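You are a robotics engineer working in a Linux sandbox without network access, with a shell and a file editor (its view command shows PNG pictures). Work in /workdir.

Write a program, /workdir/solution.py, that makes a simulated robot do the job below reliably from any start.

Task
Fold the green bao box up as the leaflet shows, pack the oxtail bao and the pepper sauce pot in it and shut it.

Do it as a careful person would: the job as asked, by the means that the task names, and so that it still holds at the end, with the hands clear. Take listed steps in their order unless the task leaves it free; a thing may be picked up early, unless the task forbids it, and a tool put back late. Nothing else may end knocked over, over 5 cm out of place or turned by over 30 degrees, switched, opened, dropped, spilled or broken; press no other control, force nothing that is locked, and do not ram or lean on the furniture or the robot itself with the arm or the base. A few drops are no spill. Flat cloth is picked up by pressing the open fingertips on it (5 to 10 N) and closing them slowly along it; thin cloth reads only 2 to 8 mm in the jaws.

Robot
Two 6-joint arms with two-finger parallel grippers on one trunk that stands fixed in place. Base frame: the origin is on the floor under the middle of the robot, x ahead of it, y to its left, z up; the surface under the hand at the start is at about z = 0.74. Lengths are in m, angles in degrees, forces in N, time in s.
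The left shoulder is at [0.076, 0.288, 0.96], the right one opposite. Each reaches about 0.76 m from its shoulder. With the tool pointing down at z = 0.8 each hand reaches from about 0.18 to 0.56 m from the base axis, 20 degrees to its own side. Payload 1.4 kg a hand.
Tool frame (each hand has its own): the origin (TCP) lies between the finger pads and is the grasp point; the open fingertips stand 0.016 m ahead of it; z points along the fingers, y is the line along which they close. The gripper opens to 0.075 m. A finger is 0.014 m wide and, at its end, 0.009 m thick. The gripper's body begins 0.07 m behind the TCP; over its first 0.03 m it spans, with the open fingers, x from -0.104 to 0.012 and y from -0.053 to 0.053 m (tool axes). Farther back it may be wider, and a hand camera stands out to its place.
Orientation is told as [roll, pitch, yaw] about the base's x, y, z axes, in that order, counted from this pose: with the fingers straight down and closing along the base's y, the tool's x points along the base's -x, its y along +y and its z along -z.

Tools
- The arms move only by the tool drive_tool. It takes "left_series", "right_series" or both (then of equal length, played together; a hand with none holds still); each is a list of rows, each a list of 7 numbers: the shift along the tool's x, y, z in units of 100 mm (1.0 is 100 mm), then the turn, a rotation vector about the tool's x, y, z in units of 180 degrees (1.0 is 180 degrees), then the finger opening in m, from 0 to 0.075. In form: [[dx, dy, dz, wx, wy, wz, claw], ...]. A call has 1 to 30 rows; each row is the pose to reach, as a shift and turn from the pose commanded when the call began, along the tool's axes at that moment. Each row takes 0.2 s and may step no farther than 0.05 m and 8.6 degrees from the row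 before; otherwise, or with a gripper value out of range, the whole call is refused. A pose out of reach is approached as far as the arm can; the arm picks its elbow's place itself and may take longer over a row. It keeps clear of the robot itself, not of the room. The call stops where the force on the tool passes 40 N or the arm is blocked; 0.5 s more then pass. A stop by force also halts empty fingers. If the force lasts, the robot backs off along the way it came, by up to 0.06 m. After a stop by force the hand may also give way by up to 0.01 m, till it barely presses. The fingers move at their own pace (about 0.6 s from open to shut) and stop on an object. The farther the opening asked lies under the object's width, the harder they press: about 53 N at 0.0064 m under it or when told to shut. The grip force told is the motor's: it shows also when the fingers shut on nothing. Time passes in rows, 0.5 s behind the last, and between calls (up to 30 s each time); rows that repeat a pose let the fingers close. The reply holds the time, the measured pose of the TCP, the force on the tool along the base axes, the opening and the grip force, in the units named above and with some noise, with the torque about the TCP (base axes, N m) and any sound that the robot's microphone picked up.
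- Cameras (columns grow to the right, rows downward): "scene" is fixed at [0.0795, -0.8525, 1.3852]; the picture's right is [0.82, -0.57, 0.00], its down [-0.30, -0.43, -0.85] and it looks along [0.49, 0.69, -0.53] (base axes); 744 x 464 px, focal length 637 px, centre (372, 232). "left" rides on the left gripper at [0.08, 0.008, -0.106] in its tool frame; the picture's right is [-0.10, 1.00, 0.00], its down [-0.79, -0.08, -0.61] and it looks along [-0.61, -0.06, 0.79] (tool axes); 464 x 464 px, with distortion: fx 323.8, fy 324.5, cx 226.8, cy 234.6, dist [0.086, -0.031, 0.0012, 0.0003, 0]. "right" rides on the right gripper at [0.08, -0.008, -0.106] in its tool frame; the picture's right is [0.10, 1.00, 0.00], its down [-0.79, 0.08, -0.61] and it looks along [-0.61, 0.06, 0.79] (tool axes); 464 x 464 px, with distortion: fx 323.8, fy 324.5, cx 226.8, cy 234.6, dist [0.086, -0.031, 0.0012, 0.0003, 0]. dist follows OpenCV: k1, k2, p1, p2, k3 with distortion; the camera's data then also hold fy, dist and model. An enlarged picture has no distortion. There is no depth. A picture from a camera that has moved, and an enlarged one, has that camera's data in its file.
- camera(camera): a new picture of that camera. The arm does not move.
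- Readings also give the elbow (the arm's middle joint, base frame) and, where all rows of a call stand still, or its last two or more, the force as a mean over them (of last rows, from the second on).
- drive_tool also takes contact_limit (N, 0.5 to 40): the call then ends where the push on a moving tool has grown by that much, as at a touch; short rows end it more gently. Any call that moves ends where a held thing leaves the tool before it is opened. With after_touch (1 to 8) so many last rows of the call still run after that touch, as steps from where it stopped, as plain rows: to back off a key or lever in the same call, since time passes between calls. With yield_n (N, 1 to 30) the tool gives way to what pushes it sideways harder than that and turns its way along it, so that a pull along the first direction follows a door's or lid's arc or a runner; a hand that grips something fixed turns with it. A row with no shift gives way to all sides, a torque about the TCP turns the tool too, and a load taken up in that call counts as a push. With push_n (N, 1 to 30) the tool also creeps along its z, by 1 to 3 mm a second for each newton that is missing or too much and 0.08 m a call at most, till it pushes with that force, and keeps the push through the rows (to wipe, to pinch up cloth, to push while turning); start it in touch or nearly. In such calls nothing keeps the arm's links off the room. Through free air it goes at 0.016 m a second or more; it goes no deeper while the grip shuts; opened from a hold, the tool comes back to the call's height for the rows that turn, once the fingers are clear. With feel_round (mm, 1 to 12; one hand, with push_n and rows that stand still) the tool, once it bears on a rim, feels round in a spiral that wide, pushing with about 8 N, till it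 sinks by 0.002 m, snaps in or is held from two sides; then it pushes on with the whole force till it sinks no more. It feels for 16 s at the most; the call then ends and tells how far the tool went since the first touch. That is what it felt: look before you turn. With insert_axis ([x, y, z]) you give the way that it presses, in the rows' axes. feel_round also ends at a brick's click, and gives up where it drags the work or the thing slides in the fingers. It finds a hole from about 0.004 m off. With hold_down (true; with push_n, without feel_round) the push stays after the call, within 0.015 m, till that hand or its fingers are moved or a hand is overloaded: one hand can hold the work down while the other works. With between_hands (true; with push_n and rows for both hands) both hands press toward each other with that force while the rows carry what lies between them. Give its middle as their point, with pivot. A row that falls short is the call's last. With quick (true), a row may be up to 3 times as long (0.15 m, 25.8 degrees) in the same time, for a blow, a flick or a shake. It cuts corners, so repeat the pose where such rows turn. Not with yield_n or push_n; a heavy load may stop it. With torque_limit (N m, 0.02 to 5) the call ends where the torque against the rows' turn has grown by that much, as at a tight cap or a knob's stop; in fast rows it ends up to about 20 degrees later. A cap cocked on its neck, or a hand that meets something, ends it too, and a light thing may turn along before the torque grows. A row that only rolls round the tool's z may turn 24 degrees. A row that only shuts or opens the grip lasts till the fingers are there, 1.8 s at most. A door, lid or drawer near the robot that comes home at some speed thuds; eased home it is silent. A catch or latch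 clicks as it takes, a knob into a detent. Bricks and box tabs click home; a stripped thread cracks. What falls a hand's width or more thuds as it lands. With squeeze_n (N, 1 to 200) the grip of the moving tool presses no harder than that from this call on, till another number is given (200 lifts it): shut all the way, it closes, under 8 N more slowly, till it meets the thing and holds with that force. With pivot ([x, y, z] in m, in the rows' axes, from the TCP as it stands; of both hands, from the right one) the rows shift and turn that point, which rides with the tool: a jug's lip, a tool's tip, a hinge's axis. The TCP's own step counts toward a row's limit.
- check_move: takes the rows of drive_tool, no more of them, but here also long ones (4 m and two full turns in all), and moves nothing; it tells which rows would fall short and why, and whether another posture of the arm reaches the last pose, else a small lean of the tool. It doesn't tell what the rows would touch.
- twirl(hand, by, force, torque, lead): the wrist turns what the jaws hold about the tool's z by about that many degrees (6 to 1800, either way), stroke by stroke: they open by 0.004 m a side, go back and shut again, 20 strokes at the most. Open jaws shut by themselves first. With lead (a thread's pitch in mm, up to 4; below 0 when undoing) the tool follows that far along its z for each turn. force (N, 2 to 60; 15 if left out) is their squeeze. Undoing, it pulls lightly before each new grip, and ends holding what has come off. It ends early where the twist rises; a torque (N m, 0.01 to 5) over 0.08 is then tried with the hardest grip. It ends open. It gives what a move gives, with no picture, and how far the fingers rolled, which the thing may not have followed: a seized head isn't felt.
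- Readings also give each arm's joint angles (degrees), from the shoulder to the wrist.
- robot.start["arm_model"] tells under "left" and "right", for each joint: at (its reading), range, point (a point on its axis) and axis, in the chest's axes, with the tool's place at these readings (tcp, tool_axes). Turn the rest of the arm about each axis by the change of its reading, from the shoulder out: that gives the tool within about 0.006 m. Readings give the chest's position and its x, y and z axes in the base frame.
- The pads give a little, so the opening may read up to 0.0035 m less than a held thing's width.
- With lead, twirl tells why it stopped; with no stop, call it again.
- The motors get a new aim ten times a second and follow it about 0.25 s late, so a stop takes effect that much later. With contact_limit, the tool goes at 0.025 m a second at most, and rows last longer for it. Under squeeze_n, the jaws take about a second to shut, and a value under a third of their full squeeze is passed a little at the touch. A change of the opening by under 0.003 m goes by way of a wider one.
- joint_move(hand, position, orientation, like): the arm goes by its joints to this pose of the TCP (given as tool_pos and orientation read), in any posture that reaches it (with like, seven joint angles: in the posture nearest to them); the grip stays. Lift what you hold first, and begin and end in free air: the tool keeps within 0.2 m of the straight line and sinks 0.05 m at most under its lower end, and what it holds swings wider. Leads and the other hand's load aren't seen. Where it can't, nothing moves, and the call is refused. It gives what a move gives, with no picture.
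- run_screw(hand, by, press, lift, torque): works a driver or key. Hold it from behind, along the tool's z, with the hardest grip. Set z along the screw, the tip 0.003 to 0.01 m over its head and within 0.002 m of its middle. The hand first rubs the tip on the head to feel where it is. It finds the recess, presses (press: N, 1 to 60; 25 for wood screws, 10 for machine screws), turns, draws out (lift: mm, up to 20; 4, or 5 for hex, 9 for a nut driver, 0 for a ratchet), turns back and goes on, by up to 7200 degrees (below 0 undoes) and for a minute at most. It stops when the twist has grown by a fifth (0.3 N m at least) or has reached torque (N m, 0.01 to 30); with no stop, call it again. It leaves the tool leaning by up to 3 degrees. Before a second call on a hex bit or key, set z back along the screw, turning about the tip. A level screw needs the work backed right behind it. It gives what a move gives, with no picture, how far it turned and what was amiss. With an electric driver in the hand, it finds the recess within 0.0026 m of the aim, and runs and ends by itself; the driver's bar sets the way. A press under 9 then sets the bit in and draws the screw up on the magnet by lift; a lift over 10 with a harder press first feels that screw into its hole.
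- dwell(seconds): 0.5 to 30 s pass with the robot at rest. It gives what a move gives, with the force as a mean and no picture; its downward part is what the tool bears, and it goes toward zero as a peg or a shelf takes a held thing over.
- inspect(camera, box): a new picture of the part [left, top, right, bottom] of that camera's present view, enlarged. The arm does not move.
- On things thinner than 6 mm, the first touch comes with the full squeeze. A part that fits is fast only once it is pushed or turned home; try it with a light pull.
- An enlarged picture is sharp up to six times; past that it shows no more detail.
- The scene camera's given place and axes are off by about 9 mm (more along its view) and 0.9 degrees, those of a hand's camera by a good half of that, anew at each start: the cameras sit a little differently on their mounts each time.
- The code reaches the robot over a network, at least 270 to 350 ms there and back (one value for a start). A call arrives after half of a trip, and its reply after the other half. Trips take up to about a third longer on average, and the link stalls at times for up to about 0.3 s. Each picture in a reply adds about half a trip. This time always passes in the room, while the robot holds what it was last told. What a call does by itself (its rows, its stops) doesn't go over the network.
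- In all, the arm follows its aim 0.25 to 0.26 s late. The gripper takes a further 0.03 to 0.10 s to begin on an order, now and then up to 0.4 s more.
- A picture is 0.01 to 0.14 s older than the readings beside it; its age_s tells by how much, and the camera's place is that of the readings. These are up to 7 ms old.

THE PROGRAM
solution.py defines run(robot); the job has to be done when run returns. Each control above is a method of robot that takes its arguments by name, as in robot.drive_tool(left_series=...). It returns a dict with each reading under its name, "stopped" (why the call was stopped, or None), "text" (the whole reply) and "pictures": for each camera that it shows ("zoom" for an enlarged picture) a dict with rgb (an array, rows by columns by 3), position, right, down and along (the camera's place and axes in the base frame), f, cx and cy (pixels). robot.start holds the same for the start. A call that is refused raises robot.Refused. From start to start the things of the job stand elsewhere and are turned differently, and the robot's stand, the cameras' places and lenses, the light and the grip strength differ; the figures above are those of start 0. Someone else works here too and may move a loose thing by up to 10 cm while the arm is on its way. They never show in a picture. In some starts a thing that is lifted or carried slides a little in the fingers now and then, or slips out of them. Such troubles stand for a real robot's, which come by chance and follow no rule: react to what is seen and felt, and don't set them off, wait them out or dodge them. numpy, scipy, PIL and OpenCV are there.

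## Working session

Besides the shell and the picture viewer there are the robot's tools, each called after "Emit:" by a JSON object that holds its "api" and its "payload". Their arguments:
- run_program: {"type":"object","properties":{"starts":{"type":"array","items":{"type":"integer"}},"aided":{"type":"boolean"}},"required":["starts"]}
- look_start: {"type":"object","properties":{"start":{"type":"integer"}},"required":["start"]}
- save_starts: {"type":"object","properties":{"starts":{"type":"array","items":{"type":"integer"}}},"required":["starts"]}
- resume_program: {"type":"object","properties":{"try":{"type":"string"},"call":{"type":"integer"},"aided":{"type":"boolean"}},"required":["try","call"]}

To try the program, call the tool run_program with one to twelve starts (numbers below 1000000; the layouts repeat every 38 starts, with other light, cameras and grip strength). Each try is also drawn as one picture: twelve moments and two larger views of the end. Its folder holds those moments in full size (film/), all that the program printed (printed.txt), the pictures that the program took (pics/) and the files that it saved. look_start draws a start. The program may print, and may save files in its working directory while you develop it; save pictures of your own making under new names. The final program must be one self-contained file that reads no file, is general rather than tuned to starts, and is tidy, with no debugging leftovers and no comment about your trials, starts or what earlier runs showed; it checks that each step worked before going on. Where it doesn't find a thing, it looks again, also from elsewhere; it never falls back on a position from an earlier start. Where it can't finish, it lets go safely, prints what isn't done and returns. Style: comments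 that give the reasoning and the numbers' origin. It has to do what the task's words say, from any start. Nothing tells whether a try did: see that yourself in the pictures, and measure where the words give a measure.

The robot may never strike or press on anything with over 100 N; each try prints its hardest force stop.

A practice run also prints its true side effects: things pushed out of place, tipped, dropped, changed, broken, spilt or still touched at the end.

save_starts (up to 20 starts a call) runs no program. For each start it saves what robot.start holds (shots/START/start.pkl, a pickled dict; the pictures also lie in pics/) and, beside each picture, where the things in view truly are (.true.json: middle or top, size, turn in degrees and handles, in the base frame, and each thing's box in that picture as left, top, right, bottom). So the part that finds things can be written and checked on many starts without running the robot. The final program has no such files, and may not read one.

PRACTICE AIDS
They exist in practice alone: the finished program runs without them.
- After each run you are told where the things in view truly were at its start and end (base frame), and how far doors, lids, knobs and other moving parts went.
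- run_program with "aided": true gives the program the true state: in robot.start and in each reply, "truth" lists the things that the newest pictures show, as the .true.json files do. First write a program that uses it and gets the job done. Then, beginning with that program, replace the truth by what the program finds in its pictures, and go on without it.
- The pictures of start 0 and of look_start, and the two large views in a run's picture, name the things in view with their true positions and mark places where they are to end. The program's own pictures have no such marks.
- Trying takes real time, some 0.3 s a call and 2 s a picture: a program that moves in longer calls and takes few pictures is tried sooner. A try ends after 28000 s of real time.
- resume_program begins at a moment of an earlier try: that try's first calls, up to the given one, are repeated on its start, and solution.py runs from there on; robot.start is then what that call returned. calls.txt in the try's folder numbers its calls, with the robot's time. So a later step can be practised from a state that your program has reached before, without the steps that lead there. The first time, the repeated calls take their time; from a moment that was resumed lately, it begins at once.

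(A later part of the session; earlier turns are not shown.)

```bash
cd /workdir && cat new/g_track.py new/h_place.py
```

```text
# ---------------------------------------------------------------- following the box in pictures
# A state is the box's x, y (mm) and heading, then the creases' angles. The 5 mm strip on top of a side
# wall is too narrow to be seen by itself, so its angle counts with the inner wall's.

FREE = [name for name in CREASES if not name.endswith("top")]
SLOT = {name: 3 + number for number, name in enumerate(FREE)}
SCANS = [{"back": range(0, 101, 7)}, {"front": range(0, 101, 7)},
         {"lid": (-15, 0, 15, 30, 45, 60, 72, 83, 94), "tuck": (0, 45, 70, 95)}]
for side_ in SIDES:
    SCANS += [{side_ + " outer": range(0, 91, 18), side_ + " inner": (0, 30, 70, 112, 150, 180)}]
    SCANS += [{side_ + part: range(0, 113, 8)} for part in (" back ear", " front ear", " wing")]


def to_state(box, folds):
    return np.array([*box[:2, 3] * 1000, heading(box)] + [
        folds[name] + (folds[name[:-5] + "top"] if name.endswith("inner") else 0) for name in FREE])


def from_state(state):
    folds = dict(zip(FREE, state[3:]))
    for side in SIDES:
        outer = np.clip(folds[side + " outer"], -2, 91)
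        curl = min(folds[side + " inner"], 180 if outer > 70 else 130)      # only the tabs hold it right round
        top = np.interp(curl, (0, 30, 112, 180), (0, 6, 39, 87))       # its share, as the wall comes to rest
        folds.update({side + " outer": outer, side + " top": top, side + " inner": curl - top})
        for ear in (side + " back ear", side + " front ear"):
            if outer > 25:         # the ears are then shut in
                folds[ear] = np.clip(folds[ear], 75 + outer / 6, 105 - outer / 6)
    return lying(*state[:2] / 1000, state[2]), folds


class Shape:
    """The card in a state: its panels' frames and its rims, in the base frame."""

    def __init__(self, state):
        box, folds = from_state(state)
        self.frames = box @ np.array(list(panel_frames(folds).values()))
        turns, shifts = self.frames[RIMS.panel, :3, :3], self.frames[RIMS.panel, :3, 3]
        self.point = np.einsum("nij,nj->ni", turns, RIMS.point) + shifts
        self.along, self.normal = np.einsum("nij,nj->ni", turns, RIMS.along), turns[:, :, 2]
        # A cut edge always shows, a crease only as far as it is bent.
        self.shows = np.r_[1, np.clip(np.abs([folds[name] for name in CREASES]) / 90, 0, 0.6)][RIMS.crease]

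    def facing(self, eye):
        """The rims of the faces that are turned to an eye."""
        return self.point + CARD / 2 * np.sign(((eye - self.point) * self.normal).sum(1))[:, None] * self.normal

    def in_sight(self, eye):
        """Which rim points no panel hides from an eye."""
        flat = (np.vstack([self.point, eye]) - self.frames[:, None, :3, 3]) @ self.frames[:, :3, :3]
        panel, rim = np.nonzero(flat[:, :-1, 2] * np.sign(flat[:, -1:, 2]) < -0.001)
        point, eye = flat[panel, rim], flat[panel, -1]
        pierced = point + (eye - point) * point[:, 2:] / (point[:, 2:] - eye[:, 2:])
        return np.bincount(rim[panel_at(pierced) == panel], minlength=len(self.point)) == 0


class Evidence:
    """What a view says of a shape: where there is card, and where there are edges of each direction."""

    def __init__(self, view, box):
        self.view, self.eye, self.told = view, view.camera[:3, 3], view.camera
        self.mm = 1000 * np.linalg.norm(self.eye - box[:3, 3]) / view.f[0]       # a pixel's size at the box
        self.card = cv2.resize(np.where(view.blocked, 0, 2 * view.card - 1).astype(np.float32),
                               None, fx=0.5, fy=0.5, interpolation=cv2.INTER_AREA)
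        self.logs = cv2.GaussianBlur(np.log(view.rgb + 15), (0, 0), 0.7)
        down, right = np.gradient(self.logs, axis=(0, 1))
        slopes = [np.linalg.norm(right * np.cos(a) + down * np.sin(a), axis=2) for a in np.arange(8) * np.pi / 8]
        self.edges = []
        for k in range(8):       # grain and shadows change by under 0.04 a pixel
            edge = np.clip((slopes[k] - 1.2 * slopes[k - 4] - 0.03) / 0.08, 0, 1) * ~view.blocked
            self.edges.append(cv2.GaussianBlur(cv2.dilate(edge, np.ones((5, 5))), (0, 0), 1.5))
        self.edges = np.array(self.edges)

    def rims(self, shape):
        """Of the rim points that this view shows: their numbers, pixels, normals and weights in mm."""
        uv = self.view.pixels(shape.point)
        normals, length = image_normals(uv, self.view.pixels(shape.point + shape.along))
        shown = shape.in_sight(self.eye) & (sample(self.view.blocked, uv[None], 1.0)[0] == 0) & (shape.shows > 0.1)
        weight = np.minimum(length * self.mm, 8) * shape.shows
        return np.flatnonzero(shown), uv[shown], normals[shown], weight[shown]

    def area(self, shape, green=1.0):
        """The mm2 of green that a shape covers, at the given worth, less the mm2 of all else."""
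        def cells(frame, outline):
            return ((self.view.pixels(apply(frame, outline)) - 0.5) * 8).astype(np.int32)

        mask = np.zeros(self.card.shape, np.uint8)
        for frame, (*_, outline) in zip(shape.frames, PANELS.values()):
            cv2.fillPoly(mask, [cells(frame, outline)], 1, shift=4)
        lid = shape.frames[NAMES.index("lid")]
        if apply(inv(lid), self.eye)[2] < 0:       # its outside is printed in other colours
            cv2.fillPoly(mask, [cells(lid, PANELS["lid"][3])], 0, shift=4)
        return np.minimum(self.card[mask > 0], green).sum() * (2 * self.mm) ** 2

    def score(self, shape):
        """In mm of rim: an edge that is there gains 0.7, one that is not loses 0.3.

        Green counts for little, since a glossy table mirrors the card.
        """
        shown, uv, normals, weight = self.rims(shape)
        a, b = cKDTree(uv).query_pairs(6, output_type="ndarray").T       # rims on one line share its edge
        along = np.abs((normals[a, ::-1] * [1, -1] * (uv[b] - uv[a])).sum(1)) * self.mm
        twins = (np.abs((normals[a] * normals[b]).sum(1)) > 0.9) & (along < (weight / shape.shows[shown])[a] / 2)
        weight = weight / (1 + np.bincount(np.r_[a[twins], b[twins]], minlength=len(uv)))
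        direction = np.round(np.arctan2(normals[:, 1], normals[:, 0]) * 8 / np.pi).astype(int) % 8
        column, row = np.round(uv).astype(int).T
        return weight @ (self.edges[direction, row, column] - 0.3) + self.area(shape, 0.15) / 10


def refine(evidence, state, reaches=(7, 4, 2.5)):
    """Gauss-Newton from the rims to the nearest edges; each camera may turn within its play.

    Gives the state and the share of the visible rim that lies on an edge.
    """
    spread = np.r_[5, 5, 3, [8] * len(FREE), np.repeat([e.view.play for e in evidence], 3)]
    x = first = np.r_[state, np.zeros(3 * len(evidence))]
    count = len(state)

    def pixels(x):
        shape = Shape(x[:count])
        return [e.view.pixels(shape.facing(e.eye), e.told @ pose(rot(turn)))
                for e, turn in zip(evidence, x[count:].reshape(-1, 3))]

    for reach in reaches:
        now, shape, rows = pixels(x), Shape(x[:count]), []
        nudged = [pixels(x + step) for step in np.diag(spread / 50)]
        for k, e in enumerate(evidence):
            shown, _, normals, weight = e.rims(shape)
            if len(shown):
                uv = now[k][shown]
                offset, step = find_edges(e.view, uv, normals, reach, lambda line: np.linalg.norm(
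                    sample(e.logs, line + normals[:, None]) - sample(e.logs, line - normals[:, None]), axis=2))
                slopes = np.array([((other[k][shown] - uv) * normals).sum(1) * 50 for other in nudged]).T
                rows.append(np.c_[slopes, offset, weight, np.clip((step - 0.06) / 0.15, 0, 1)])
        if not rows:
            return state, 0.0
        rows = np.vstack(rows)
        J, (offset, weight, strength), change = rows[:, :-3], rows[:, -3:].T, np.zeros(len(x))
        for _ in range(6):       # 10 mm of rim count as one measurement, good to a pixel
            w = weight / 10 * strength / (1 + ((offset - J @ change) / (reach / 3)) ** 2)
            change = np.linalg.solve((J.T * w) @ J + np.eye(len(x)), (J.T * w) @ offset - (x - first) / spread)
        x = x + change * spread
    for e, turn in zip(evidence, x[count:].reshape(-1, 3)):
        e.view.camera = e.told @ pose(rot(turn))
    return x[:count], np.average(strength * (np.abs(offset - J @ change) < 1.5), weights=weight)


def track(views, box, seen, expected):
    """The box's pose and creases that explain the views best, and how well they do (0 to 1)."""
    evidence = [Evidence(view, box) for view in views]
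    guesses = np.array([to_state(box, expected), to_state(box, seen)])

    def score(state):       # a crease leaves both of its guesses only for good reasons
        shape, off = Shape(state), np.abs(state - guesses)[:, 3:]
        doubt = np.minimum(np.minimum(off[0], off[1] + 3), 30 + 0.2 * off[0]).sum()
        return sum(e.score(shape) for e in evidence) - 1.5 * doubt

    def overlap(state):     # coarse, but it leads to a box that has been moved far
        return sum(e.area(Shape(state)) for e in evidence)

    def climb(state, slots, sizes, score=score):
        best = score(state)
        for size in sizes:
            for _ in range(8):
                before = best
                for step in np.eye(len(state))[slots] * np.r_[1, 1, 0.5, [1] * len(FREE)] * size:
                    for trial in (state + step, state - step):
                        value = score(trial)
                        if value > best:
                            best, state = value, trial
                            break
                if best == before:
                    break
        return state

    starts = [*guesses, *(climb(guess, [0, 1, 2], (40, 15, 6), overlap) for guess in guesses)]
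    state = max((climb(start, [0, 1, 2], (12, 4)) for start in starts), key=score)
    for _ in range(3):
        before = state
        for scan in SCANS:
            slots = [SLOT[name] for name in scan]
            trials = np.tile(state, (np.prod([len(angles) for angles in scan.values()]), 1))
            trials[:, slots] = list(product(*scan.values()))
            state = max([climb(start, slots, (4,)) for start in (state, max(trials, key=score))], key=score)
        state, quality = refine(evidence, climb(state, [0, 1, 2], (4,)))
        if np.abs(state - before).max() < 10:
            break
    return *from_state(state), quality


def see(rig):
    """Fit the box's pose and creases to fresh pictures from the scene camera and the hands that are free."""
    free = [arm for arm in rig.arms if is_home(arm)]
    frames = panel_frames(rig.folds)
    points = apply(rig.box, np.vstack([apply(frames[name], PANELS[name][3]) for name in NAMES]))
    views = [rig.look(arm, 0.003) for arm in free]
    if rig.scene_known:        # as told, it is centimetres off at the table and would only mislead
        views.append(rig.look_down(points))
    box, folds, quality = track(views, rig.box, rig.seen, rig.folds)
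    if quality < 0.6 or gap(box, rig.box)[0] > 0.04:       # a good fit has 0.7 to 0.95 of its rim on edges
        for arm in free:
            rig.settle({arm: pose(None, 0.07 * UP) @ beside(arm)})
            views.append(rig.look(arm))
            home(rig, arm)
        if rig.scene_known:
            views.append(rig.look_down())
        box, folds, quality = track(views, box, rig.seen, rig.folds)
        if quality < 0.4:
            raise Failure("the box was not recognised")
    strayed = (np.array(gap(box, rig.box)) > (0.02, 7)).any()
    rig.box, rig.folds, rig.seen = box, folds, dict(folds)
    if strayed and len(free) < 2:
        raise Stopped("the box has moved under the hand that holds it")
# ---------------------------------------------------------------- doing, checking and repeating

# The back wall is folded with the lid turned to the left, clear of the leaflet and in the left wrist's
# range. All else is done square to the robot, as near as the trunk lets a leaning hand come.
BACK_PLACE, MAIN_PLACE = lying(0.378, 0.015, 15), lying(0.405, 0, 0)


def attempt(rig, step, *arguments):
    """Run a step, bring both hands home however it ends, and look at the result."""
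    try:
        step(rig, *arguments)
        home(rig)
    except Stopped:
        retreat(rig)
    see(rig)


def in_place(rig, slack=1.0):
    dx, dy = rig.box[:2, 3] - rig.place[:2, 3]
    return max(abs(dx) / 0.008, abs(dy) / 0.015, abs(heading(rig.box) - heading(rig.place)) / 3) < slack


def bring_to_place(rig, slack=1.0):
    for _ in range(8):
        if in_place(rig, slack) or rig.folds["lid"] > 15:       # a lid that is partly down bars the front wall
            return
        flaps_flat = max(rig.folds[side + " outer"] + rig.folds[side + " inner"] for side in SIDES) < 25
        attempt(rig, drag if flaps_flat else slide)
        slack = min(slack, 1.3)
    if not in_place(rig, 2):
        raise Failure("the box could not be moved to where the hands reach it")


def repeat(rig, what, done, step, *arguments, tries=4):
    """Attempt a step until a look shows it done; the box is put back first if it has strayed."""
    for _ in range(tries):
        if not done():
            bring_to_place(rig, 2)
            attempt(rig, step, *arguments)
    if not done():
        raise Failure(what)


# ---------------------------------------------------------------- moving the box

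def next_stroke(rig):
    """Where one drag is to bring the blank. The leaflet stands at the far right, so a lid that points
    to the right is swung round farther to the left."""
    turn, goal = heading(rig.box), rig.place
    if turn < -8 and rig.folds["back"] < 20:
        goal = lying(0.36, 0.12, min(turn + (30 if rig.box[1, 3] > 0.07 else 10), 10))
    return lying(*goal[:2, 3], turn + np.clip(heading(goal) - turn, -30, 30))


def finger_spot(rig, arm, goal):
    """The point of the flat card, farthest to the hand's side, that stays over the table and in reach."""
    flat = [number for number, name in enumerate(NAMES)
            if rig.folds["back"] + rig.folds["left wing"] < 10 or name.endswith(("inner", "top", "outer"))]
    cells = np.argwhere(~grown(~np.isin(RASTER, flat), 22)[::5, ::5])
    spots = np.c_[cells * 0.005 - 0.32, np.zeros(len(cells))]
    ends = np.array([apply(T, spots) for T in (rig.box, goal)])
    stretch = np.linalg.norm((ends - arm.points[1])[..., :2], axis=2).max(0)
    awkward = np.maximum(0.33 - ends[..., 0].min(0), 0) + np.maximum(stretch - 0.44, 0)
    return spots[np.argmax(arm.sign * ends[..., 1].mean(0) - 10 * awkward - 0.1 * np.abs(spots[:, 0]))]


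def drag(rig, force=9):
    """Slide the blank under a fingertip of each hand; one alone could not turn it."""
    goal = blend(rig.box, next_stroke(rig), 1.25)       # the card creeps back under the fingers
    spots = {arm: finger_spot(rig, arm, goal) for arm in rig.arms}

    def aim(arm, point, height=0.0, push=(0, 0, 0)):
        return Aim(hand_at(arm, point + height * UP, (0, -5, 5)), 0.0, push)

    def tips():
        return {arm: np.r_[apply(arm.pose, [0, 0, TIP])[:2], rig.box[2, 3]] for arm in spots}

    here = {arm: apply(rig.box, spot) for arm, spot in spots.items()}
    rig.settle({arm: [aim(arm, p, 0.1), aim(arm, p, 0.012)] for arm, p in here.items()}, squeeze_n=FULL)
    rig.move({arm: [aim(arm, p), aim(arm, p, 0, -force * UP)] for arm, p in here.items()}, step=0.008, hold=1)
    ends = {arm: apply(goal @ inv(rig.box), p) for arm, p in tips().items()}
    for friction in (0.5, 0.55, 0.65, 0.75):
        here = tips()
        way = {arm: np.linalg.norm(ends[arm] - p) for arm, p in here.items()}
        if max(way.values()) < 0.006:
            break
        push = {arm: force * (friction * (ends[arm] - p) / max(way[arm], 0.006) - UP) for arm, p in here.items()}
        rig.move({arm: [aim(arm, p, 0, push[arm]), aim(arm, ends[arm], 0, push[arm])] for arm, p in here.items()},
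                 step=0.01, hold=1)
    rig.box = blend(rig.box, goal, 0.8)
    rig.move({arm: [aim(arm, p, 0, -2 * UP), aim(arm, p, 0.012), aim(arm, p, 0.1)] for arm, p in tips().items()})


def on_front_wall(rig, arm, angle, grip, back=0.0, force=0, y=0.063):
    """The aim that has the front wall's upper part between the fingers, drawn back along them."""
    spot = apply(panel_frames({"front": angle})["front"], [-0.111, arm.sign * y, 0])
    R = ry(angle - 90) @ hand_axes(arm, 90, -37, 0)
    return Aim(rig.box @ pose(R, spot - back * R[:, 2]), grip, -force * UP, (0, 0, 0))


def grip_front(rig, arm, force, y=0.063):
    angle = rig.folds["front"]
    rig.settle({arm: [on_front_wall(rig, arm, angle, 0.035, back, y=y) for back in (0.09, 0.045)]}, squeeze_n=FULL)
    rig.move({arm: on_front_wall(rig, arm, angle, 0.035, y=y)}, step=0.015)
    rig.move({arm: on_front_wall(rig, arm, angle, 0.0, y=y)}, hold=3)
    check_pinch(arm)
    rig.move({arm: on_front_wall(rig, arm, angle, 0.0, 0, force, y)}, step=0.012)


def release_front(rig, arm, angle, y=0.063):
    rig.move({arm: [on_front_wall(rig, arm, angle, grip, back, y=y)
                    for grip, back in [(0, 0)] + [(0.035, 0)] * 3 + [(0.035, 0.09)]]})


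def check_pinch(arm):
    if arm.width < 0.0005:       # card reads about 1.1 mm, empty fingers 0.2 at the most
        raise Stopped("the fingers missed the card")


def slide(rig, square=False):
    """Slide the standing box by its front wall. Between locked sides, that wall then stays as it is turned."""
    arm, angle = rig.right if rig.box[1, 3] < 0.03 else rig.left, rig.folds["front"]
    grip_front(rig, arm, 1, 0.045)
    rig.box = rig.place
    rig.move({arm: on_front_wall(rig, arm, angle, 0.0, 0, 1, 0.045)}, step=0.008, hold=2)
    if square:
        rig.move({arm: [on_front_wall(rig, arm, a, 0.0, 0, 12, 0.045) for a in (angle, 91)]}, step=0.012, hold=3)
        angle = rig.folds["front"] = 89
    release_front(rig, arm, angle, 0.045)
```

```bash
cd /workdir && cat new/i_walls.py new/j_sides.py
```

```text
# ---------------------------------------------------------------- front and back walls
# Points on panels are given where they lie on the flat blank.

def hold(rig, arm, x, y, width, angles, high=0.1, firmly=20):
    """Press on the card with about half of the 40 N that stop a move; gives the way back up."""
    def aim(z, force=0):
        return touch(rig, arm, [x, y, z], -UP, angles, -force * UP, width)

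    rig.settle({arm: [aim(high), aim(0.012)]}, squeeze_n=FULL)
    rig.move({arm: [aim(-0.003), aim(0.001, firmly)]}, step=0.01, hold=1)
    return [aim(0.001), aim(0.012), aim(high)]


def hook(rig, arm, hinge, out, length, top, angles, force):
    """Catch a flat flap's edge on a fingertip's corner and carry it up round its crease.

    `hinge` is a point of the crease and `out` the way from there to the edge. The finger lands on the
    table just beyond the edge and pushes toward the crease; the edge stays caught by that push.
    """
    out = np.array(out, float)

    def aim(angle, radius=length, z=0.0, push=0, down=0):
        along = out * np.cos(np.radians(angle)) + UP * np.sin(np.radians(angle))
        return touch(rig, arm, hinge + along * radius + UP * z, -out - UP, angles,
                     -unit(along + out) * push - UP * down)

    rig.move({arm: aim(0, length + 0.003, 0.09)})
    for beyond in length + np.array([0.003, 0.006, 0.002, 0.009]):
        rig.settle({arm: [aim(0, beyond, 0.04), aim(0, beyond, 0.007)]}, squeeze_n=FULL)
        rig.move({arm: [aim(0, beyond, -0.001), aim(0, beyond, -0.001, 0, 4)]}, step=0.005, hold=1)
        rig.move({arm: aim(0, length, -0.001, force + 2, 4)}, step=0.008, hold=1)
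        rig.move({arm: [aim(angle, push=force) for angle in (6, 12)]}, hold=1)
        if abs((apply(inv(rig.box) @ arm.pose, aim(0).at) - hinge) @ out - length) < 0.014:
            break
        rig.move({arm: pose(None, 0.02 * UP) @ arm.pose})       # it rode over the edge
    else:
        raise Stopped("the edge was not caught")
    rig.move({arm: [aim(angle, push=force) for angle in steps(12, top)[1:]]}, hold=1)
    rig.move({arm: [aim(top, length + 0.015), aim(top * 0.6, length + 0.025)]}, hold=1)


def crack_wing(rig):
    """Bend the lid's left wing up a little, so that it can be pinched."""
    up = hold(rig, rig.right, 0.108, -0.02, 0.0, (90, -33, 0))
    hook(rig, rig.left, np.array([0.18, 0.0825, 0]), (0, 1, 0), 0.0583, 50, (0, -5, -5), 4)
    rig.folds["left wing"] = 24
    rig.move({rig.left: touch(rig, rig.left, [0.15, 0.18, 0.1], -UP, (0, -5, 0)), rig.right: up})


def raise_back(rig):
    """Lift lid and back wall by the wing, then bend the wing flat again: the sides need its room."""
    if rig.folds["back"] < 35 and rig.folds["left wing"] < 15:
        return crack_wing(rig)
    arm, back, wing, lid = rig.left, rig.folds["back"], rig.folds["left wing"], rig.folds["lid"]

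    def aim(back, wing, grip=None, out=0.048, twist=None):
        frame = panel_frames({"back": back, "lid": lid, "left wing": wing})["left wing"]
        if twist is None:          # keeps the wrist within its range as the lid comes up
            twist = np.interp(back, (0, 30, 60, 90, 115), (0, 5, 22, 42, 50))
        return Aim(rig.box @ frame @ pose(hand_axes(arm, twist, 0, 90), (0.186, 0.0825 + out, 0)), grip)

    up = hold(rig, rig.right, -0.04, -0.06, 0.0, (90, -38, -20))
    rig.settle({arm: [aim(back, max(45, wing + 10), 0.02, 0.11), aim(back, wing + 4, 0.02, 0.09)]})
    rig.move({arm: aim(back, wing + 7)}, step=0.012)
    rig.move({arm: aim(back, wing + 7, 0.0)}, hold=5, squeeze_n=35)
    check_pinch(arm)
    for key in ((30, 30), (60, 28), (90, 25), (115, 25)):
        if key[0] > back:
            rig.move({arm: aim(*key)}, step=0.015, hold=1)
    for *key, twist in ((90, 10, 48), (88, -15, 48), (86, -38, 48), (80, -6, 40), (60, 0, 28)):
        rig.move({arm: aim(*key, twist=twist)}, step=0.015, hold=1)
    rig.move({arm: aim(60, 0, 0.03, twist=28)}, hold=2, squeeze_n=FULL)
    rig.move({arm: aim(60, 5, out=0.1, twist=28)})
    rig.folds.update({"back": 50, "left wing": -3})
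    rig.move({rig.right: up})


# The back wall's angle -> the finger's distance from the crease, and the hand's angles.
BACK_KEYS = [(45, 0.085, 0, 0, 76), (65, 0.065, 10, 20, 62), (85, 0.058, 20, 15, 60),
             (100, 0.055, 25, 5, 60), (120, 0.052, 28, -5, 55), (145, 0.052, 25, -20, 45)]


def overfold_back(rig):
    """Push the back wall over until its ears meet the flaps; it then stays at about 84 degrees."""
    arm = rig.left

    def aim(angle, y=0.066, force=0.0):
        radius, *angles = keyed(BACK_KEYS, angle)
        return press(rig, arm, {"back": angle}, "back", (0.056 + radius, y), angles, force)

    first = min(rig.folds["back"], 75) - 10
    rig.move({arm: moved(rig, arm, aim(first, 0.175), 0.03, 0.03, 0)})
    up = hold(rig, rig.right, 0.0, -0.195, OPEN, (90, -40, 0), firmly=25)
    rig.settle({arm: aim(first, 0.175)})
    rig.move({arm: aim(first)})
    rig.move({arm: [aim(a, force=np.interp(a, (100, 152), (1, 7))) for a in steps(first, 152)]}, hold=25)
    rig.move({arm: [aim(angle) for angle in steps(152, 68)]})
    rig.folds["back"] = 84
    rig.move({arm: aim(68, 0.19), rig.right: up})


def raise_front(rig):
    up = hold(rig, rig.left, -0.010, 0.03, 0.045, (90, -42, -4), 0.13)
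    hook(rig, rig.right, np.array([-0.056, -0.04, 0]), (-1, 0, 0), 0.0663, 70, (90, -22, 6), 6)
    rig.folds["front"] = 38
    rig.move({rig.right: touch(rig, rig.right, [-0.125, -0.08, 0.09], -UP, (90, -22, 0))})
    rig.move({rig.left: up})


def overfold_front(rig):
    """As the back wall. The holder stands on the side flap, since the wall comes down over the floor."""
    if rig.folds["front"] < 24:
        return raise_front(rig)
    arm = rig.right

    def aim(angle, force=0.0):
        angles = (90, -15, np.interp(angle, (15, 60, 150), (-15, -12, -8)))
        return press(rig, arm, {"front": angle}, "front", (-0.106, -0.04), angles, force)

    first = min(rig.folds["front"], 70) - 12
    up = hold(rig, rig.left, 0.0, 0.2, OPEN, (90, -38, 0), 0.13)
    rig.settle({arm: [touch(rig, arm, [-0.127, -0.05, z], [1, 0, 0], (90, -20, -5)) for z in (0.1, 0.02)]})
    rig.move({arm: [aim(a, np.interp(a, (100, 150), (1, 6))) for a in steps(first, 150)]}, hold=25)
    rig.move({arm: [aim(angle) for angle in steps(150, 68)]})
    rig.folds["front"] = 85
    rig.move({arm: touch(rig, arm, [-0.1, -0.06, 0.12], -UP, (90, -15, 0)), rig.left: up})


# ---------------------------------------------------------------- ears

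def on_ear(rig, arm, wall, lean, angle, height, radius, angles, force, **more):
    name = f"{arm.side} {wall} ear"
    point = ((0.056 + height) * (1 if wall == "back" else -1), arm.sign * (0.0886 + radius))
    return press(rig, arm, {wall: lean, name: angle}, name, point, angles, force, **more)


def fold_back_ear(rig, arm):
    """No one posture follows the ear all the way: a level hand starts it, a leaning one finishes it."""
    name, back = arm.side + " back ear", rig.folds["back"]

    def start(angle, force=0.0):       # the wall gives way before the ear does, till it is past upright
        lean = np.interp(angle, (0, 30), (back, 95))
        radius, *angles = keyed([(0, 0.041, 0, 0, 64), (45, 0.038, 5, -2, 67), (90, 0.033, 10, -4, 70)], angle)
        return on_ear(rig, arm, "back", lean, angle, np.interp(back, (60, 84), (0.034, 0.026)), radius, angles, force)

    def finish(angle, force=0.0):
        angles = keyed([(45, 90, -38, -18, 14), (110, 90, -36, -14, 10), (160, 90, -28, -20, 10)], angle)
        lean = np.interp(angle, (105, 160), (back, min(back, 62)))      # nothing holds the wall; it yields
        height = np.interp(angle, (60, 130), (0.034, 0.028))
        return on_ear(rig, arm, "back", lean, angle, height, 0.036, angles, force)

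    if rig.folds[name] < 42:
        rig.settle({arm: [moved(rig, arm, start(-16), 0, 0.07, 0.03), moved(rig, arm, start(-16), 0, 0.035, 0)]})
        rig.move({arm: start(-16)})
        rig.move({arm: [start(angle, 1.2) for angle in steps(-16, 88, 12)]}, hold=1)
        rig.folds[name] = 50
        rig.move({arm: [start(70), moved(rig, arm, start(45), 0, 0.02, 0),
                        moved(rig, arm, start(45), -0.01, 0.07, 0.03)]})
    rig.settle({arm: [moved(rig, arm, finish(25), -0.02, 0.06, 0.03), moved(rig, arm, finish(25), 0, 0.02, 0)]})
    for first, last in ((25, 110), (110, 160)):
        rig.move({arm: [finish(angle, 0.5) for angle in steps(first, last, 12)]}, hold=2)
    rig.move({arm: [finish(angle) for angle in steps(160, 70, 15)] + [moved(rig, arm, finish(70), -0.01, 0.05, 0.02)]})
    rig.folds.update({name: 88, "back": min(back, 62)})


def fold_front_ear(rig, arm):
    """The far finger sweeps the ear in; closing the hand takes it on toward the wall."""
    def aim(angle, force=0.0):
        width = np.interp(angle, (30, 75, 110, 145, 163), (0.0, 0.055, 0.050, 0.027, 0.012))
        return on_ear(rig, arm, "front", rig.folds["front"], angle, 0.032, np.interp(angle, (40, 90), (0.040, 0.033)),
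                      (90, -48, 0), force, width=width, finger=arm.sign)

    rig.settle({arm: [moved(rig, arm, aim(-18), 0.02, 0.06, 0.05), moved(rig, arm, aim(-18), 0, 0.04, 0)]})
    rig.move({arm: aim(-18)})
    for first, last in ((-18, 110), (110, 163)):
        rig.move({arm: [aim(angle, 0.5) for angle in steps(first, last, 12)]}, hold=2)
    rig.move({arm: [aim(angle) for angle in steps(163, 80, 15)] + [moved(rig, arm, aim(80), 0, 0.05, 0.04)]})
    rig.folds[arm.side + " front ear"] = 89


EAR_IN = 82        # an ear that stands out farther jams the side wall


def fold_ears(rig, arm):
    """Both ears of one side, the back one first, while the other hand holds the box by its front wall."""
    holder = rig.other(arm)
    grip_front(rig, holder, 18)
    see(rig)
    for wall, fold in (("back", fold_back_ear), ("front", fold_front_ear)):
        for _ in range(2):
            if rig.folds[f"{arm.side} {wall} ear"] < EAR_IN:
                fold(rig, arm)
                home(rig, arm)
                see(rig)
    rig.move({holder: on_front_wall(rig, holder, 93, 0.0, 0, 8)}, hold=2)      # leaves the wall upright
    rig.folds["front"] = 85
    release_front(rig, holder, 90)
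# ---------------------------------------------------------------- side walls

# The inner finger's way with the inner wall, over the ears and down: outward, height, opening, pitch, roll.
ROLL_PATH = [(0.230, 0.050, 0, -20, 25), (0.180, 0.040, 0, -20, 30), (0.151, 0.061, 0, -35, 25),
             (0.127, 0.078, 0.02, -40, 25), (0.098, 0.086, 0.04, -40, 25), (0.071, 0.084, 0.042, -40, 22),
             (0.046, 0.076, 0.044, -40, 15), (0.042, 0.055, 0.044, -40, 8), (0.046, 0.032, 0.040, -40, 3)]
# A wall that has been rolled before keeps its curl and is pushed up by the outer finger instead, while
# the inner one passes over it: the wall's angle, distance from its crease, opening, the hand's lean.
AGAIN_PATH = [(22, 0.13, OPEN, 50), (30, 0.055, OPEN, 55), (50, 0.05, OPEN, 50), (70, 0.05, OPEN, 40),
              (90, 0.05, 0.052, 32)]


def rolling(rig, arm, *keys):
    return [touch(rig, arm, [0.008, arm.sign * y, z], [0, -arm.sign, 0], (0, pitch, roll),
                  width=width, finger=-arm.sign) for y, z, width, pitch, roll in keys]


def behind_outer(rig, arm, angle, radius, width, lean):
    name = arm.side + " outer"
    point = apply(panel_frames({name: angle})[name], [0.008, arm.sign * (0.0907 + radius), -CARD / 2])
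    R = rx(-arm.sign * lean) @ hand_axes(arm, 0, -40, 0)
    return Aim(rig.box @ pose(R, point - R @ [0, arm.sign * width / 2, TIP]), width)


def over_ears(rig, arm, z, width, force=0, x=0.012):
    """The aim that has the fingers astride both ears of a side, or its finished wall."""
    return Aim(rig.box @ hand_at(arm, (x, arm.sign * 0.0886, z), (0, -37, 0)), width, -force * UP, (HALF, 0, TIP))


def leave_ears(rig, arm):
    rig.move({arm: [over_ears(rig, arm, *key) for key in (
        (0.007, 0.0), *[(0.007, 0.016)] * 4, (0.025, 0.05), (0.025, 0.05), (0.08, 0.05, 0, -0.005), (0.12, 0.05, 0, -0.03))]},
        squeeze_n=FULL)


def raise_side(rig, arm):
    """Bend the inner wall up, pinch it, and stand the flap upright once, while the ears can still give way."""
    names = [arm.side + part for part in (" outer", " top", " inner")]
    first, top, inner = (rig.folds[name] for name in names)
    if first + top + inner < 20:
        hook(rig, arm, np.array([0, arm.sign * 0.160, 0]), (0, arm.sign, 0), 0.0674, 75, (0, -5, -6), 4)
        rig.folds.update(zip(names, (0, 7, 26)))
        return rig.move({arm: rolling(rig, arm, (0.24, 0.09, 0.0, -20, 25))})

    def aim(outer, grip=None, out=0.052):
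        bent = min(inner + 5, max(103, first + top + inner + 5) - outer - top)      # keeps off the other hand
        frame = panel_frames(dict(zip(names, (outer, top, bent))))[names[2]]
        twist = np.interp(outer + top + inner, (30, 90), (-10, -36))                # and off the lid
        return Aim(rig.box @ frame @ pose(hand_axes(arm, twist, 0, 90), (-0.01, arm.sign * (0.1625 + out), 0)), grip)

    rig.settle({arm: [aim(first + 10, 0.03, 0.12), aim(first, 0.024, 0.095)]}, squeeze_n=FULL)
    rig.move({arm: aim(first)}, step=0.012)
    rig.move({arm: aim(first, 0.0)}, hold=5, squeeze_n=35)
    check_pinch(arm)
    rig.move({arm: [aim(angle) for angle in steps(first, 88)]}, step=0.015, hold=4)
    rig.move({arm: [aim(angle) for angle in steps(88, 50, 15)]})
    rig.move({arm: [aim(50, 0.03)] * 4 + [aim(50, out=0.1)]}, squeeze_n=FULL)
    rig.folds[names[0]] = 38


def erect_back(rig, arm, holder):
    """Hold the back wall at about 87 degrees while the holder shuts on its ears, which locks both walls.

    The inner wall can't close over the ears of a wall under 84 degrees, and lands on the top of one
    over 90. That is finer than the arm can aim, so the wall is let back from where it stops: at
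    91.5 degrees its ears meet the floor.
    """
    def aim(angle, y=0.082, force=0):
        return press(rig, arm, {"back": angle}, "lid", (0.156, arm.sign * y), (-6, 0, 68), push=(-force, 0, 0))

    first = min(rig.folds["back"], 70) - 12
    rig.settle({arm: [aim(80, 0.19), aim(first, 0.17)]})
    rig.move({arm: [aim(first)] + [aim(angle, force=1) for angle in steps(first, 87)]}, hold=1)
    slack = np.interp(rig.folds[arm.side + " wing"], (-10, 0), (0.015, 0.009))       # a wing bent back bears too
    rig.move({arm: moved(rig, arm, Aim(arm.pose), slack, 0, 0)}, hold=1)
    rig.move({holder: over_ears(rig, holder, 0.005, 0.0, 15)}, hold=3)
    rig.folds["back"] = 87
    rig.move({arm: [aim(72), aim(72, 0.18)]})


def roll_side(rig, arm):
    """Roll the inner wall over the ears and down into the box."""
    if rig.folds[arm.side + " top"] + rig.folds[arm.side + " inner"] < 70:
        start, path = rolling(rig, arm, *ROLL_PATH[:2]), rolling(rig, arm, *ROLL_PATH[2:])
    else:
        aims = [behind_outer(rig, arm, *key) for key in AGAIN_PATH]
        start, path = aims[:2], aims[2:] + rolling(rig, arm, *ROLL_PATH[-2:])
    rig.settle({arm: start})
    rig.move({arm: path}, step=0.012, hold=1)
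    if gap(arm.pose, path[-1].target)[0] > 0.025:
        raise Stopped("the side wall is stuck")


def lock_side(rig, arm):
    """Shut the fingers lightly on both walls, and press their top with the palm till both tabs click.

    The palm reaches the top only at a pitch near -48 degrees: steeper, the fingertips meet the floor,
    flatter, the camera meets the table. So the hand rocks about that pitch as it presses harder.
    """
    def astride(width, z, force=0, y=0.092, pitch=-48, x=0.035):
        tip = (x, arm.sign * (y - max(width, 0.007) / 2), z)
        return Aim(rig.box @ hand_at(arm, tip, (0, pitch, 0)), width, -force * UP, (0, 0, -0.078))

    rig.move({arm: astride(0.040, 0.025, 0, 0.100, -40, 0.008)}, step=0.01)
    rig.move({arm: astride(0.024, 0.025, 0, 0.092, -40, 0.008)}, hold=2)
    rig.move({arm: astride(0.024, 0.016, 0, 0.1005)}, step=0.01, hold=1)
    for squeeze in (6, 20):        # the tabs may scrape over the floor on their way to the slots
        rig.move({arm: astride(0.0, 0.016)}, hold=9, squeeze_n=squeeze)
        if arm.width < 0.0085:
            break
    if not 0.004 < arm.width < 0.0085:       # both walls with the ears between them read 6.3 mm
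        raise Stopped("the side wall does not close")
    rig.clicks = 0
    for force, pitch in ((20, -48), (27, -48), (28, -51), (28, -45), (32, -48), (36, -48)):
        if rig.clicks < 2 and arm.force < 33:
            rig.move({arm: astride(0.0, 0.012, force, pitch=pitch)}, step=0.008, hold=3, squeeze_n=6)
    if rig.clicks:
        rig.locked.add(arm.side)
    rig.move({arm: [astride(0.0, 0.014, 3), astride(0.03, 0.022, 0, 0.1035)]}, step=0.01, hold=2, squeeze_n=FULL)
    rig.folds.update({arm.side + part: 90 for part in (" outer", " top", " inner")})
    rig.move({arm: [over_ears(rig, arm, *key) for key in (
        (0.03, 0.04), (0.08, 0.05, 0, -0.005), (0.12, 0.05, 0, -0.03))]})


def go_astride(rig, arm):
    rig.settle({arm: [over_ears(rig, arm, 0.12, 0.06, 0, -0.03), over_ears(rig, arm, 0.08, 0.06, 0, -0.005)]})
    rig.move({arm: over_ears(rig, arm, 0.025, 0.06)}, step=0.015)


def fold_side(rig, arm):
    """One side wall, while the other hand stands on the floor astride the ears of the other side."""
    holder, outer = rig.other(arm), arm.side + " outer"
    go_astride(rig, holder)
    rig.move({holder: over_ears(rig, holder, 0.015, 0.014)}, step=0.015, hold=2)
    rig.move({holder: [over_ears(rig, holder, 0.003, 0.014), over_ears(rig, holder, 0.005, 0.014, 15)]},
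             step=0.01, hold=1)
    see(rig)
    for _ in range(3):
        if rig.folds[outer] < 28:
            raise_side(rig, arm)
            home(rig, arm)
            see(rig)
    if rig.folds[outer] >= 28:
        if holder.side in rig.locked:       # that side holds the back wall upright
            rig.move({holder: over_ears(rig, holder, 0.005, 0.0, 15)}, hold=5, squeeze_n=15)
        else:
            erect_back(rig, arm, holder)
            home(rig, arm)
        see(rig)
        if rig.folds[outer] > 80:           # the tabs sit in their slots, though not yet home
            go_astride(rig, arm)
        else:
            roll_side(rig, arm)
        lock_side(rig, arm)
        home(rig, arm)
    leave_ears(rig, holder)
```

```bash
cd /workdir && cat new/k_items.py new/l_lid.py new/m_run.py
```

```text
# ---------------------------------------------------------------- the bao and the pot

class Item:
    """A thing to be packed. It is known by the oval at its top: half axes, height and the tint inside."""

    def __init__(self, name, arm, width, half_axes, height, tint, sure, parking, berth):
        self.name, self.arm, self.width = name, arm, width
        self.half_axes, self.height, self.tint = half_axes, height, np.array(tint, np.float32)
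        self.round = half_axes[0] == half_axes[1]
        self.sure = sure                          # a share of the oval that nothing else on the table reaches
        self.parking = np.r_[parking, TABLE]      # clear of all that card and hands sweep
        self.berth = np.r_[berth, 0]              # its place in the box
        self.place = None
        self.missed = []                          # places at which a close look did not find it


def things_to_pack(rig):
    """The bao is known by its upper bun, the pot by the red disc on its lid."""
    return [Item("bao", rig.left, 0.053, (0.039, 0.023), 0.032, (0.7, 0.3, -1), 0.48, (0.40, 0.50), (0.004, 0.031)),
            Item("sauce pot", rig.right, 0.050, (0.018, 0.018), 0.033, (1, -0.5, -0.5), 0.7,
                 (0.37, -0.41), (0.004, -0.046))]


def sight(view, item, middle, reach, doubt=0.8):
    """Look for an item round a point. Where it is expected, a share `doubt` of a sure sighting will do."""
    place, share = find_item(view, item, middle[:2] - reach, middle[:2] + reach)
    item.place = place if share > doubt * item.sure else None
    return item.place is not None


def views_of_side(rig, arm):
    """The scene camera's view and the hand's, with the hand in one place after another."""
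    for y, yaw in ((0.36, 0), (0.3, -60), (0.16, 0), (0.36, 110)):
        yield rig.look_down()
        rig.swing({arm: lookout(arm, y, yaw)})
        yield rig.look(arm)


def look_for(rig, item):
    """Find an item on its hand's side of the table: the first sure sighting, or else the best of all."""
    middle, reach = np.array([0.43, item.arm.sign * 0.27]), np.array([0.34, 0.36])
    item.place, best = None, 0.75 * item.sure
    for view in views_of_side(rig, item.arm):
        place, share = find_item(view, item, middle - reach, middle + reach)
        share *= 0.8 ** sum(np.linalg.norm(place[:3, 3] - point) < 0.03 for point in item.missed)
        if share > best:
            item.place, best = place, share
        if best > item.sure:
            break
    if item.place is None:
        raise Stopped(f"the {item.name} was not found")


def over(item, point, angles, height, grip=None):
    height += 0.03 * abs(np.sin(np.radians(angles[2])))       # a rolled hand has one finger lower
    return Aim(hand_at(item.arm, np.r_[point[:2], TABLE + height], angles), grip)


def eyeing(item, point, angles, height):
    """Drawn back along its fingers to a height, the hand has all of the item in its picture."""
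    T = over(item, point, angles, 0.03).target
    return pose(None, T[:3, 2] / T[2, 2] * (height - 0.03)) @ T


def room(poses):
    """How far the hand stays off the trunk, which fills x under 0.16 up to 0.17 to each side."""
    P = np.vstack([apply(T, np.vstack(HAND)) for T in poses])
    return np.maximum(P[:, 0] - 0.16, np.abs(P[:, 1]) - 0.17).min()


def grasp_angles(rig, item, goal, ends, like=None):
    """The hand's angles at the item and at its goal: across the item, in reach, and leaning little.

    `ends` are the yaws that it may have at the goal, each with a roll if that matters there.
    Angles once chosen (`like`) are kept as far as possible.
    """
    arm, point = item.arm, item.place[:3, 3]
    across = range(-90, 91, 30) if item.round else (-arm.sign * heading(item.place)) % 180 - np.array([0, 180])
    options = []
    for start in product(across, range(-42, 31, 12), (0, -12, 12, 18)):
        yaw, pitch, roll = start
        poses = [eyeing(item, point, start, 0.12), over(item, point, start, 0.01).target]
        clear = room(poses)
        cost = abs(pitch + 18) + roll ** 2 / 6 + (
            3000 * max(0.012 - clear, 0) if like is None else 2 * np.abs(np.subtract(start, like)).sum())
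        if clear > -0.008:
            options += [(cost + 0.1 * abs(yaw - last), poses, start, (last, pitch, last_roll or roll))
                        for last, last_roll in ends]
    for _, poses, start, end in sorted(options, key=lambda option: option[0]):
        poses = poses + [over(item, goal, end, height).target for height in (0.1, 0.01)]
        if all(arm.margin(T) > 6 for T in poses) and rig.reaches(arm, poses):
            return start, end
    raise Stopped(f"the {item.name} is out of reach")


def pick_up(rig, item, goal, ends):
    """Close in on an item until two looks agree, and lift it a little; gives the hand's angles at the goal."""
    arm, start = item.arm, None
    for height in (0.12, 0.08, 0.08, 0.08):
        point = item.place[:3, 3]
        start, end = grasp_angles(rig, item, goal, ends, start)
        rig.swing({arm: eyeing(item, point, start, height)})
        if not sight(rig.look(arm), item, point, 0.15):
            item.missed.append(point)
            raise Stopped("the item is no longer there")
        if height < 0.1 and np.linalg.norm(item.place[:3, 3] - point) < 0.008:
            break
    point = item.place[:3, 3]
    rig.move({arm: [over(item, point, start, 0.06), over(item, point, start, 0.010)]}, step=0.015, hold=1)
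    rig.move({arm: over(item, point, start, 0.010, 0.0)}, hold=6, squeeze_n=10)      # both are soft and light
    if abs(arm.width - item.width) > 0.009:
        raise Stopped("the fingers missed the item")
    rig.move({arm: over(item, point, start, 0.028)}, step=0.012, carrying=True)
    return end


def put_down(rig, item, point, angles, width, height=0.010):
    arm = item.arm
    if arm.width < item.width - 0.012:
        raise Stopped("the item has slipped out")
    rig.move({arm: over(item, point, angles, height)}, step=0.012, hold=1, carrying=True)
    rig.move({arm: over(item, point, angles, height, width)}, hold=3, squeeze_n=FULL)
    rig.move({arm: over(item, point, angles, 0.11)})


def park(rig, item):
    """Carry an item, just over the table, out of the way of the folding."""
    arm = item.arm
    for _ in range(6):
        try:
            look_for(rig, item)
            if np.linalg.norm(item.place[:3, 3] - item.parking) > 0.025:
                angles = pick_up(rig, item, item.parking, [(60, None), (30, None), (0, None)])
                rig.move({arm: over(item, item.parking, angles, 0.028)}, step=0.02, carrying=True)
                put_down(rig, item, item.parking, angles, OPEN)
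                rig.move({arm: eyeing(item, item.parking, angles, 0.11)}, hold=1)
                if not sight(rig.look(arm), item, item.parking, 0.06):
                    raise Stopped("the item is not where it was put")
            return home(rig, arm)
        except Stopped:
            retreat(rig)
    raise Failure(f"the {item.name} could not be moved out of the way")


def is_packed(rig, item):
    """Look into the box from the item's side."""
    arm, berth = item.arm, apply(rig.box, item.berth)
    rig.settle({arm: over(item, berth, (90 - arm.sign * heading(rig.box), -5, -8), 0.14, OPEN)})
    there = sight(rig.look(arm), item, rig.box[:3, 3], 0.13, 1)
    home(rig, arm)
    return there and (np.abs(apply(inv(rig.box), item.place[:3, 3])[:2]) < (0.04, 0.068)).all()


def pack(rig, item):
    """Carry an item low up to the box, then over the side wall and down; the wrist leans off the lid."""
    arm = item.arm
    for _ in range(6):
        try:
            if item.place is None:
                look_for(rig, item)
            berth, edge = apply(rig.box, [item.berth, (-0.012, arm.sign * 0.2, 0)])
            angles = pick_up(rig, item, berth, [(90 - arm.sign * heading(rig.box), -9)])
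            rig.move({arm: [over(item, edge, angles, 0.028), over(item, edge, angles, 0.098)]},
                     step=0.025, carrying=True)
            rig.settle({arm: over(item, berth, angles, 0.098)}, step=0.025, carrying=True)
            put_down(rig, item, berth, angles, item.width + 0.008, 0.012)
            if is_packed(rig, item):
                return
        except Stopped:
            retreat(rig)
        see(rig)
        if is_packed(rig, item):
            return
        item.place = None
    raise Failure(f"the {item.name} is not packed")
# ---------------------------------------------------------------- the lid

def on_tuck(rig, arm, lid, tuck, slant, grip=None, deep=0.030, y=0.060):
    """The aim that has the tuck between the fingers, from the side and slanted toward its crease."""
    frame = panel_frames({"back": rig.folds["back"], "lid": lid, "tuck": tuck})["tuck"]
    along = -np.array([np.sin(np.radians(slant)), arm.sign * np.cos(np.radians(slant)), 0])
    across = -arm.sign * UP
    R = np.array([np.cross(across, along), across, along]).T
    return Aim(rig.box @ frame @ pose(R, (0.2324 + deep, arm.sign * y, 0)), grip)


def fold_wing(rig, arm):
    """As a front ear: one finger sweeps the wing in, and closing the hand takes it on toward the lid."""
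    name = arm.side + " wing"

    def aim(angle):
        point = (0.179, arm.sign * (0.0825 + np.interp(angle, (40, 90), (0.044, 0.036))))
        width = np.interp(angle, (30, 75, 110, 145, 163, 172), (0.0, 0.058, 0.054, 0.029, 0.012, 0.005))
        return press(rig, arm, {**rig.folds, name: angle}, name, point, (90, -72, 0), 0.5,
                     width=width, finger=-arm.sign)

    rig.settle({arm: [moved(rig, arm, aim(-22), -0.02, 0.07, 0.02), moved(rig, arm, aim(-22), 0, 0.05, 0)]},
               squeeze_n=FULL)
    rig.move({arm: aim(-22)})
    for first, last in ((-22, 100), (100, 165)):
        rig.move({arm: [aim(angle) for angle in steps(first, last, 12)]}, hold=4)
    rig.move({arm: [aim(angle) for angle in steps(165, 70, 15)] + [moved(rig, arm, aim(70), 0, 0.05, 0)]})
    rig.folds[name] = 90


WING_IN = 85       # a wing that stands out farther lands on the side wall
TUCK_BENT = 33


def fold_lid_flaps(rig, arm):
    """The other hand pinches the tuck and bends it, and so holds the lid while this one folds its wing."""
    holder, lid, tuck = rig.other(arm), rig.folds["lid"], rig.folds["tuck"]
    slant = 3 if tuck < TUCK_BENT else 15
    rig.settle({holder: [on_tuck(rig, holder, lid, tuck, slant + 30, 0.04, 0.06, 0.15),
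                         on_tuck(rig, holder, lid, tuck, slant + 20, 0.04, 0.05, 0.105)]}, squeeze_n=FULL)
    rig.move({holder: on_tuck(rig, holder, lid, tuck, slant)}, step=0.015, hold=1)
    rig.move({holder: on_tuck(rig, holder, lid, tuck, slant, 0.0)}, hold=5, squeeze_n=35)
    check_pinch(holder)
    if tuck < TUCK_BENT:       # to about half of the right angle; shutting the lid does the rest
        keys = [(0, 25), (0, 50), (-1, 70), (-2, 85), (-3, 98), (-3, 98), (-1, 70), (0, 46)]
        rig.move({holder: [on_tuck(rig, holder, lid + more, angle, slant) for more, angle in keys if angle > tuck]},
                 step=0.012, hold=1)
        tuck = rig.folds["tuck"] = 44
    leave = [on_tuck(rig, holder, lid, tuck, slant + more, 0.045, *spot) for more, *spot in (
        [0], [0], [0], [15, 0.045, 0.105], [25, 0.05, 0.15])]
    see(rig)
    for _ in range(2):
        if rig.folds[arm.side + " wing"] < WING_IN:
            fold_wing(rig, arm)
            home(rig, arm)
            see(rig)
    rig.move({holder: leave}, squeeze_n=FULL)


# Lid, tuck, and the front finger's distance from the tuck's crease. The tuck is squeezed well past the
# right angle, so that its edge comes down inside the front wall.
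ROOF_KEYS = [(0, 60, 0.032), (0, 80, 0.032), (4, 100, 0.032), (18, 118, 0.032), (38, 125, 0.032),
             (54, 125, 0.032), (66, 119, 0.030), (73, 110, 0.024)]
ROOF_Y = 0.058      # leaves 3 cm between the grippers' bodies


def on_lid(rig, arm, lid, lean, width=0.07, force=0):
    """The aim that has the rear finger on the lid; wide open, the other one passes in front of the box."""
    return press(rig, arm, {"back": rig.folds["back"], "lid": lid}, "lid", (0.203, arm.sign * ROOF_Y),
                 (90, -42, 0, lean), width=width, finger=arm.sign, push=-force * UP)


def push_lid_home(rig):
    rig.move({arm: [on_lid(rig, arm, 85, 2, force=1), on_lid(rig, arm, 96, -5, force=3)] for arm in rig.arms},
             step=0.008, hold=2)
    rig.folds.update(lid=93, tuck=86)
    rig.move({arm: [on_lid(rig, arm, 92, -5), moved(rig, arm, on_lid(rig, arm, 88, 0), 0, 0, 0.06)]
              for arm in rig.arms})


def shut_lid(rig):
    """Take lid and tuck like a roof between the fingers, lower them together, and press the lid home.

    The box slides under 1 N. So the fingertips follow the card's own arcs, and two hands keep it square.
    """
    back, first_lid, first_tuck = (rig.folds[name] for name in ("back", "lid", "tuck"))
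    if first_lid > 64 and first_tuck > 88:       # the tuck is inside the front wall already
        aims = {arm: on_lid(rig, arm, first_lid - 6, 5) for arm in rig.arms}
        rig.settle({arm: [moved(rig, arm, aim, 0, 0.1, 0.05), moved(rig, arm, aim, 0, 0, 0.04), aim]
                    for arm, aim in aims.items()}, squeeze_n=FULL)
        return push_lid_home(rig)

    def roof(arm, lid, tuck, deep=0.032):
        frames = panel_frames({"back": back, "lid": lid, "tuck": tuck})
        R = hand_axes(arm, 90, -42, 0, np.clip(lid + tuck / 2 - 90, 8, 30))       # along the roof's bisector
        across = R[:, 1] * np.sign(R[0, 1])
        clear = CARD / 2 + THICK * max(-across @ frames["tuck"][:3, 2], 0)       # for the finger's outer corner
        front = apply(frames["tuck"], [0.2324 + deep, arm.sign * ROOF_Y, -clear])
        inward = frames["lid"][:3, 2]
        width = (apply(frames["lid"], [0.2, 0, -CARD / 2]) - front) @ inward / min(across @ inward, -0.05)
        width = np.clip(width + np.interp(lid + tuck, (60, 104, 136), (0.02, 0.01, 0)), 0.02, OPEN)
        return Aim(rig.box @ pose(R, front + across * width / 2 - R @ [HALF, 0, TIP]), width,
                   -np.interp(lid, (0, 40), (0, 0.4)) * UP)

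    def both(path, **options):
        rig.move({arm: path(arm) for arm in rig.arms}, **options)

    above = {arm: roof(arm, first_lid - 3, first_tuck - 10) for arm in rig.arms}
    rig.settle({arm: [moved(rig, arm, aim, -0.01, 0.12, 0.05), moved(rig, arm, aim, 0, 0, 0.04)]
                for arm, aim in above.items()}, squeeze_n=FULL)
    both(lambda arm: [above[arm], roof(arm, first_lid, first_tuck + 5)], step=0.01)
    for lid, tuck, deep in ROOF_KEYS:
        if tuck > first_tuck + 5 or lid > first_lid + 10:
            both(lambda arm: roof(arm, max(lid, first_lid), tuck, deep), step=0.01, hold=2)
    both(lambda arm: [on_lid(rig, arm, 75, 15, 0.04, 0.5), on_lid(rig, arm, 75, 5, 0.055, 0.5)], step=0.01, hold=1)
    both(lambda arm: on_lid(rig, arm, 76, 5, force=0.5), hold=2)
    push_lid_home(rig)
# ---------------------------------------------------------------- the job

def prepare(rig, items):
    """Calibrate roughly, clear the table, lay the blank ready, and calibrate again where the work is."""
    surveys = survey(rig)
    for item in items:
        park(rig, item)
    home(rig)
    see(rig)
    rig.place = BACK_PLACE
    bring_to_place(rig)
    survey(rig, surveys)
    home(rig)


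def fold_back_wall(rig, items):
    see(rig)
    repeat(rig, "the back wall could not be lifted",
           lambda: rig.folds["back"] > 35 and rig.folds["left wing"] < 8, raise_back, tries=6)
    repeat(rig, "the back wall does not stand", lambda: rig.folds["back"] > 77, overfold_back, tries=6)


def fold_front_wall(rig, items):
    rig.place = MAIN_PLACE
    bring_to_place(rig)
    repeat(rig, "the front wall does not stand", lambda: rig.folds["front"] > 78, overfold_front, tries=6)


def fold_all_ears(rig, items):
    for arm in (rig.right, rig.left):
        repeat(rig, f"the {arm.side} ears are not in",
               lambda: min(rig.folds[f"{arm.side} {wall} ear"] for wall in ("back", "front")) >= EAR_IN,
               fold_ears, arm, tries=3)


def fold_sides(rig, items):
    for arm in rig.arms:
        repeat(rig, f"the {arm.side} side wall is not locked",
               lambda: arm.side in rig.locked and rig.folds[arm.side + " outer"] > 80, fold_side, arm)


def pack_items(rig, items):
    for item in items:
        bring_to_place(rig, 2)
        pack(rig, item)
        see(rig)
    attempt(rig, slide, True)


def fold_wings(rig, items):
    rig.folds.update(lid=0, tuck=0)       # no step has bent them yet, and the looks so far hardly showed them
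    see(rig)
    for arm in rig.arms:
        repeat(rig, f"the lid's {arm.side} wing is not in",
               lambda: rig.folds[arm.side + " wing"] >= WING_IN and rig.folds["tuck"] >= TUCK_BENT,
               fold_lid_flaps, arm, tries=3)


def close_box(rig, items):
    repeat(rig, "the lid does not stay shut", lambda: rig.folds["back"] + rig.folds["lid"] > 172, shut_lid)


STAGES = [("get ready", prepare), ("fold the back wall up", fold_back_wall),
          ("fold the front wall up", fold_front_wall), ("fold the ears in", fold_all_ears),
          ("fold and lock the side walls", fold_sides), ("pack the bao and the pot", pack_items),
          ("fold the lid's wings and tuck", fold_wings), ("shut the lid", close_box)]


def run(robot):
    rig = Rig(robot)
    items = things_to_pack(rig)
    for number, (_, stage) in enumerate(STAGES):
        try:
            stage(rig, items)
        except (Failure, robot.Refused) as failure:
            print(f"Stopped: {failure}. Not done: {'; '.join(name for name, _ in STAGES[number:])}.")
            try:
                retreat(rig)
            except (Failure, robot.Refused):
                print("The hands could not be drawn clear.")
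            return
    print("The box is folded, packed and shut.")
```

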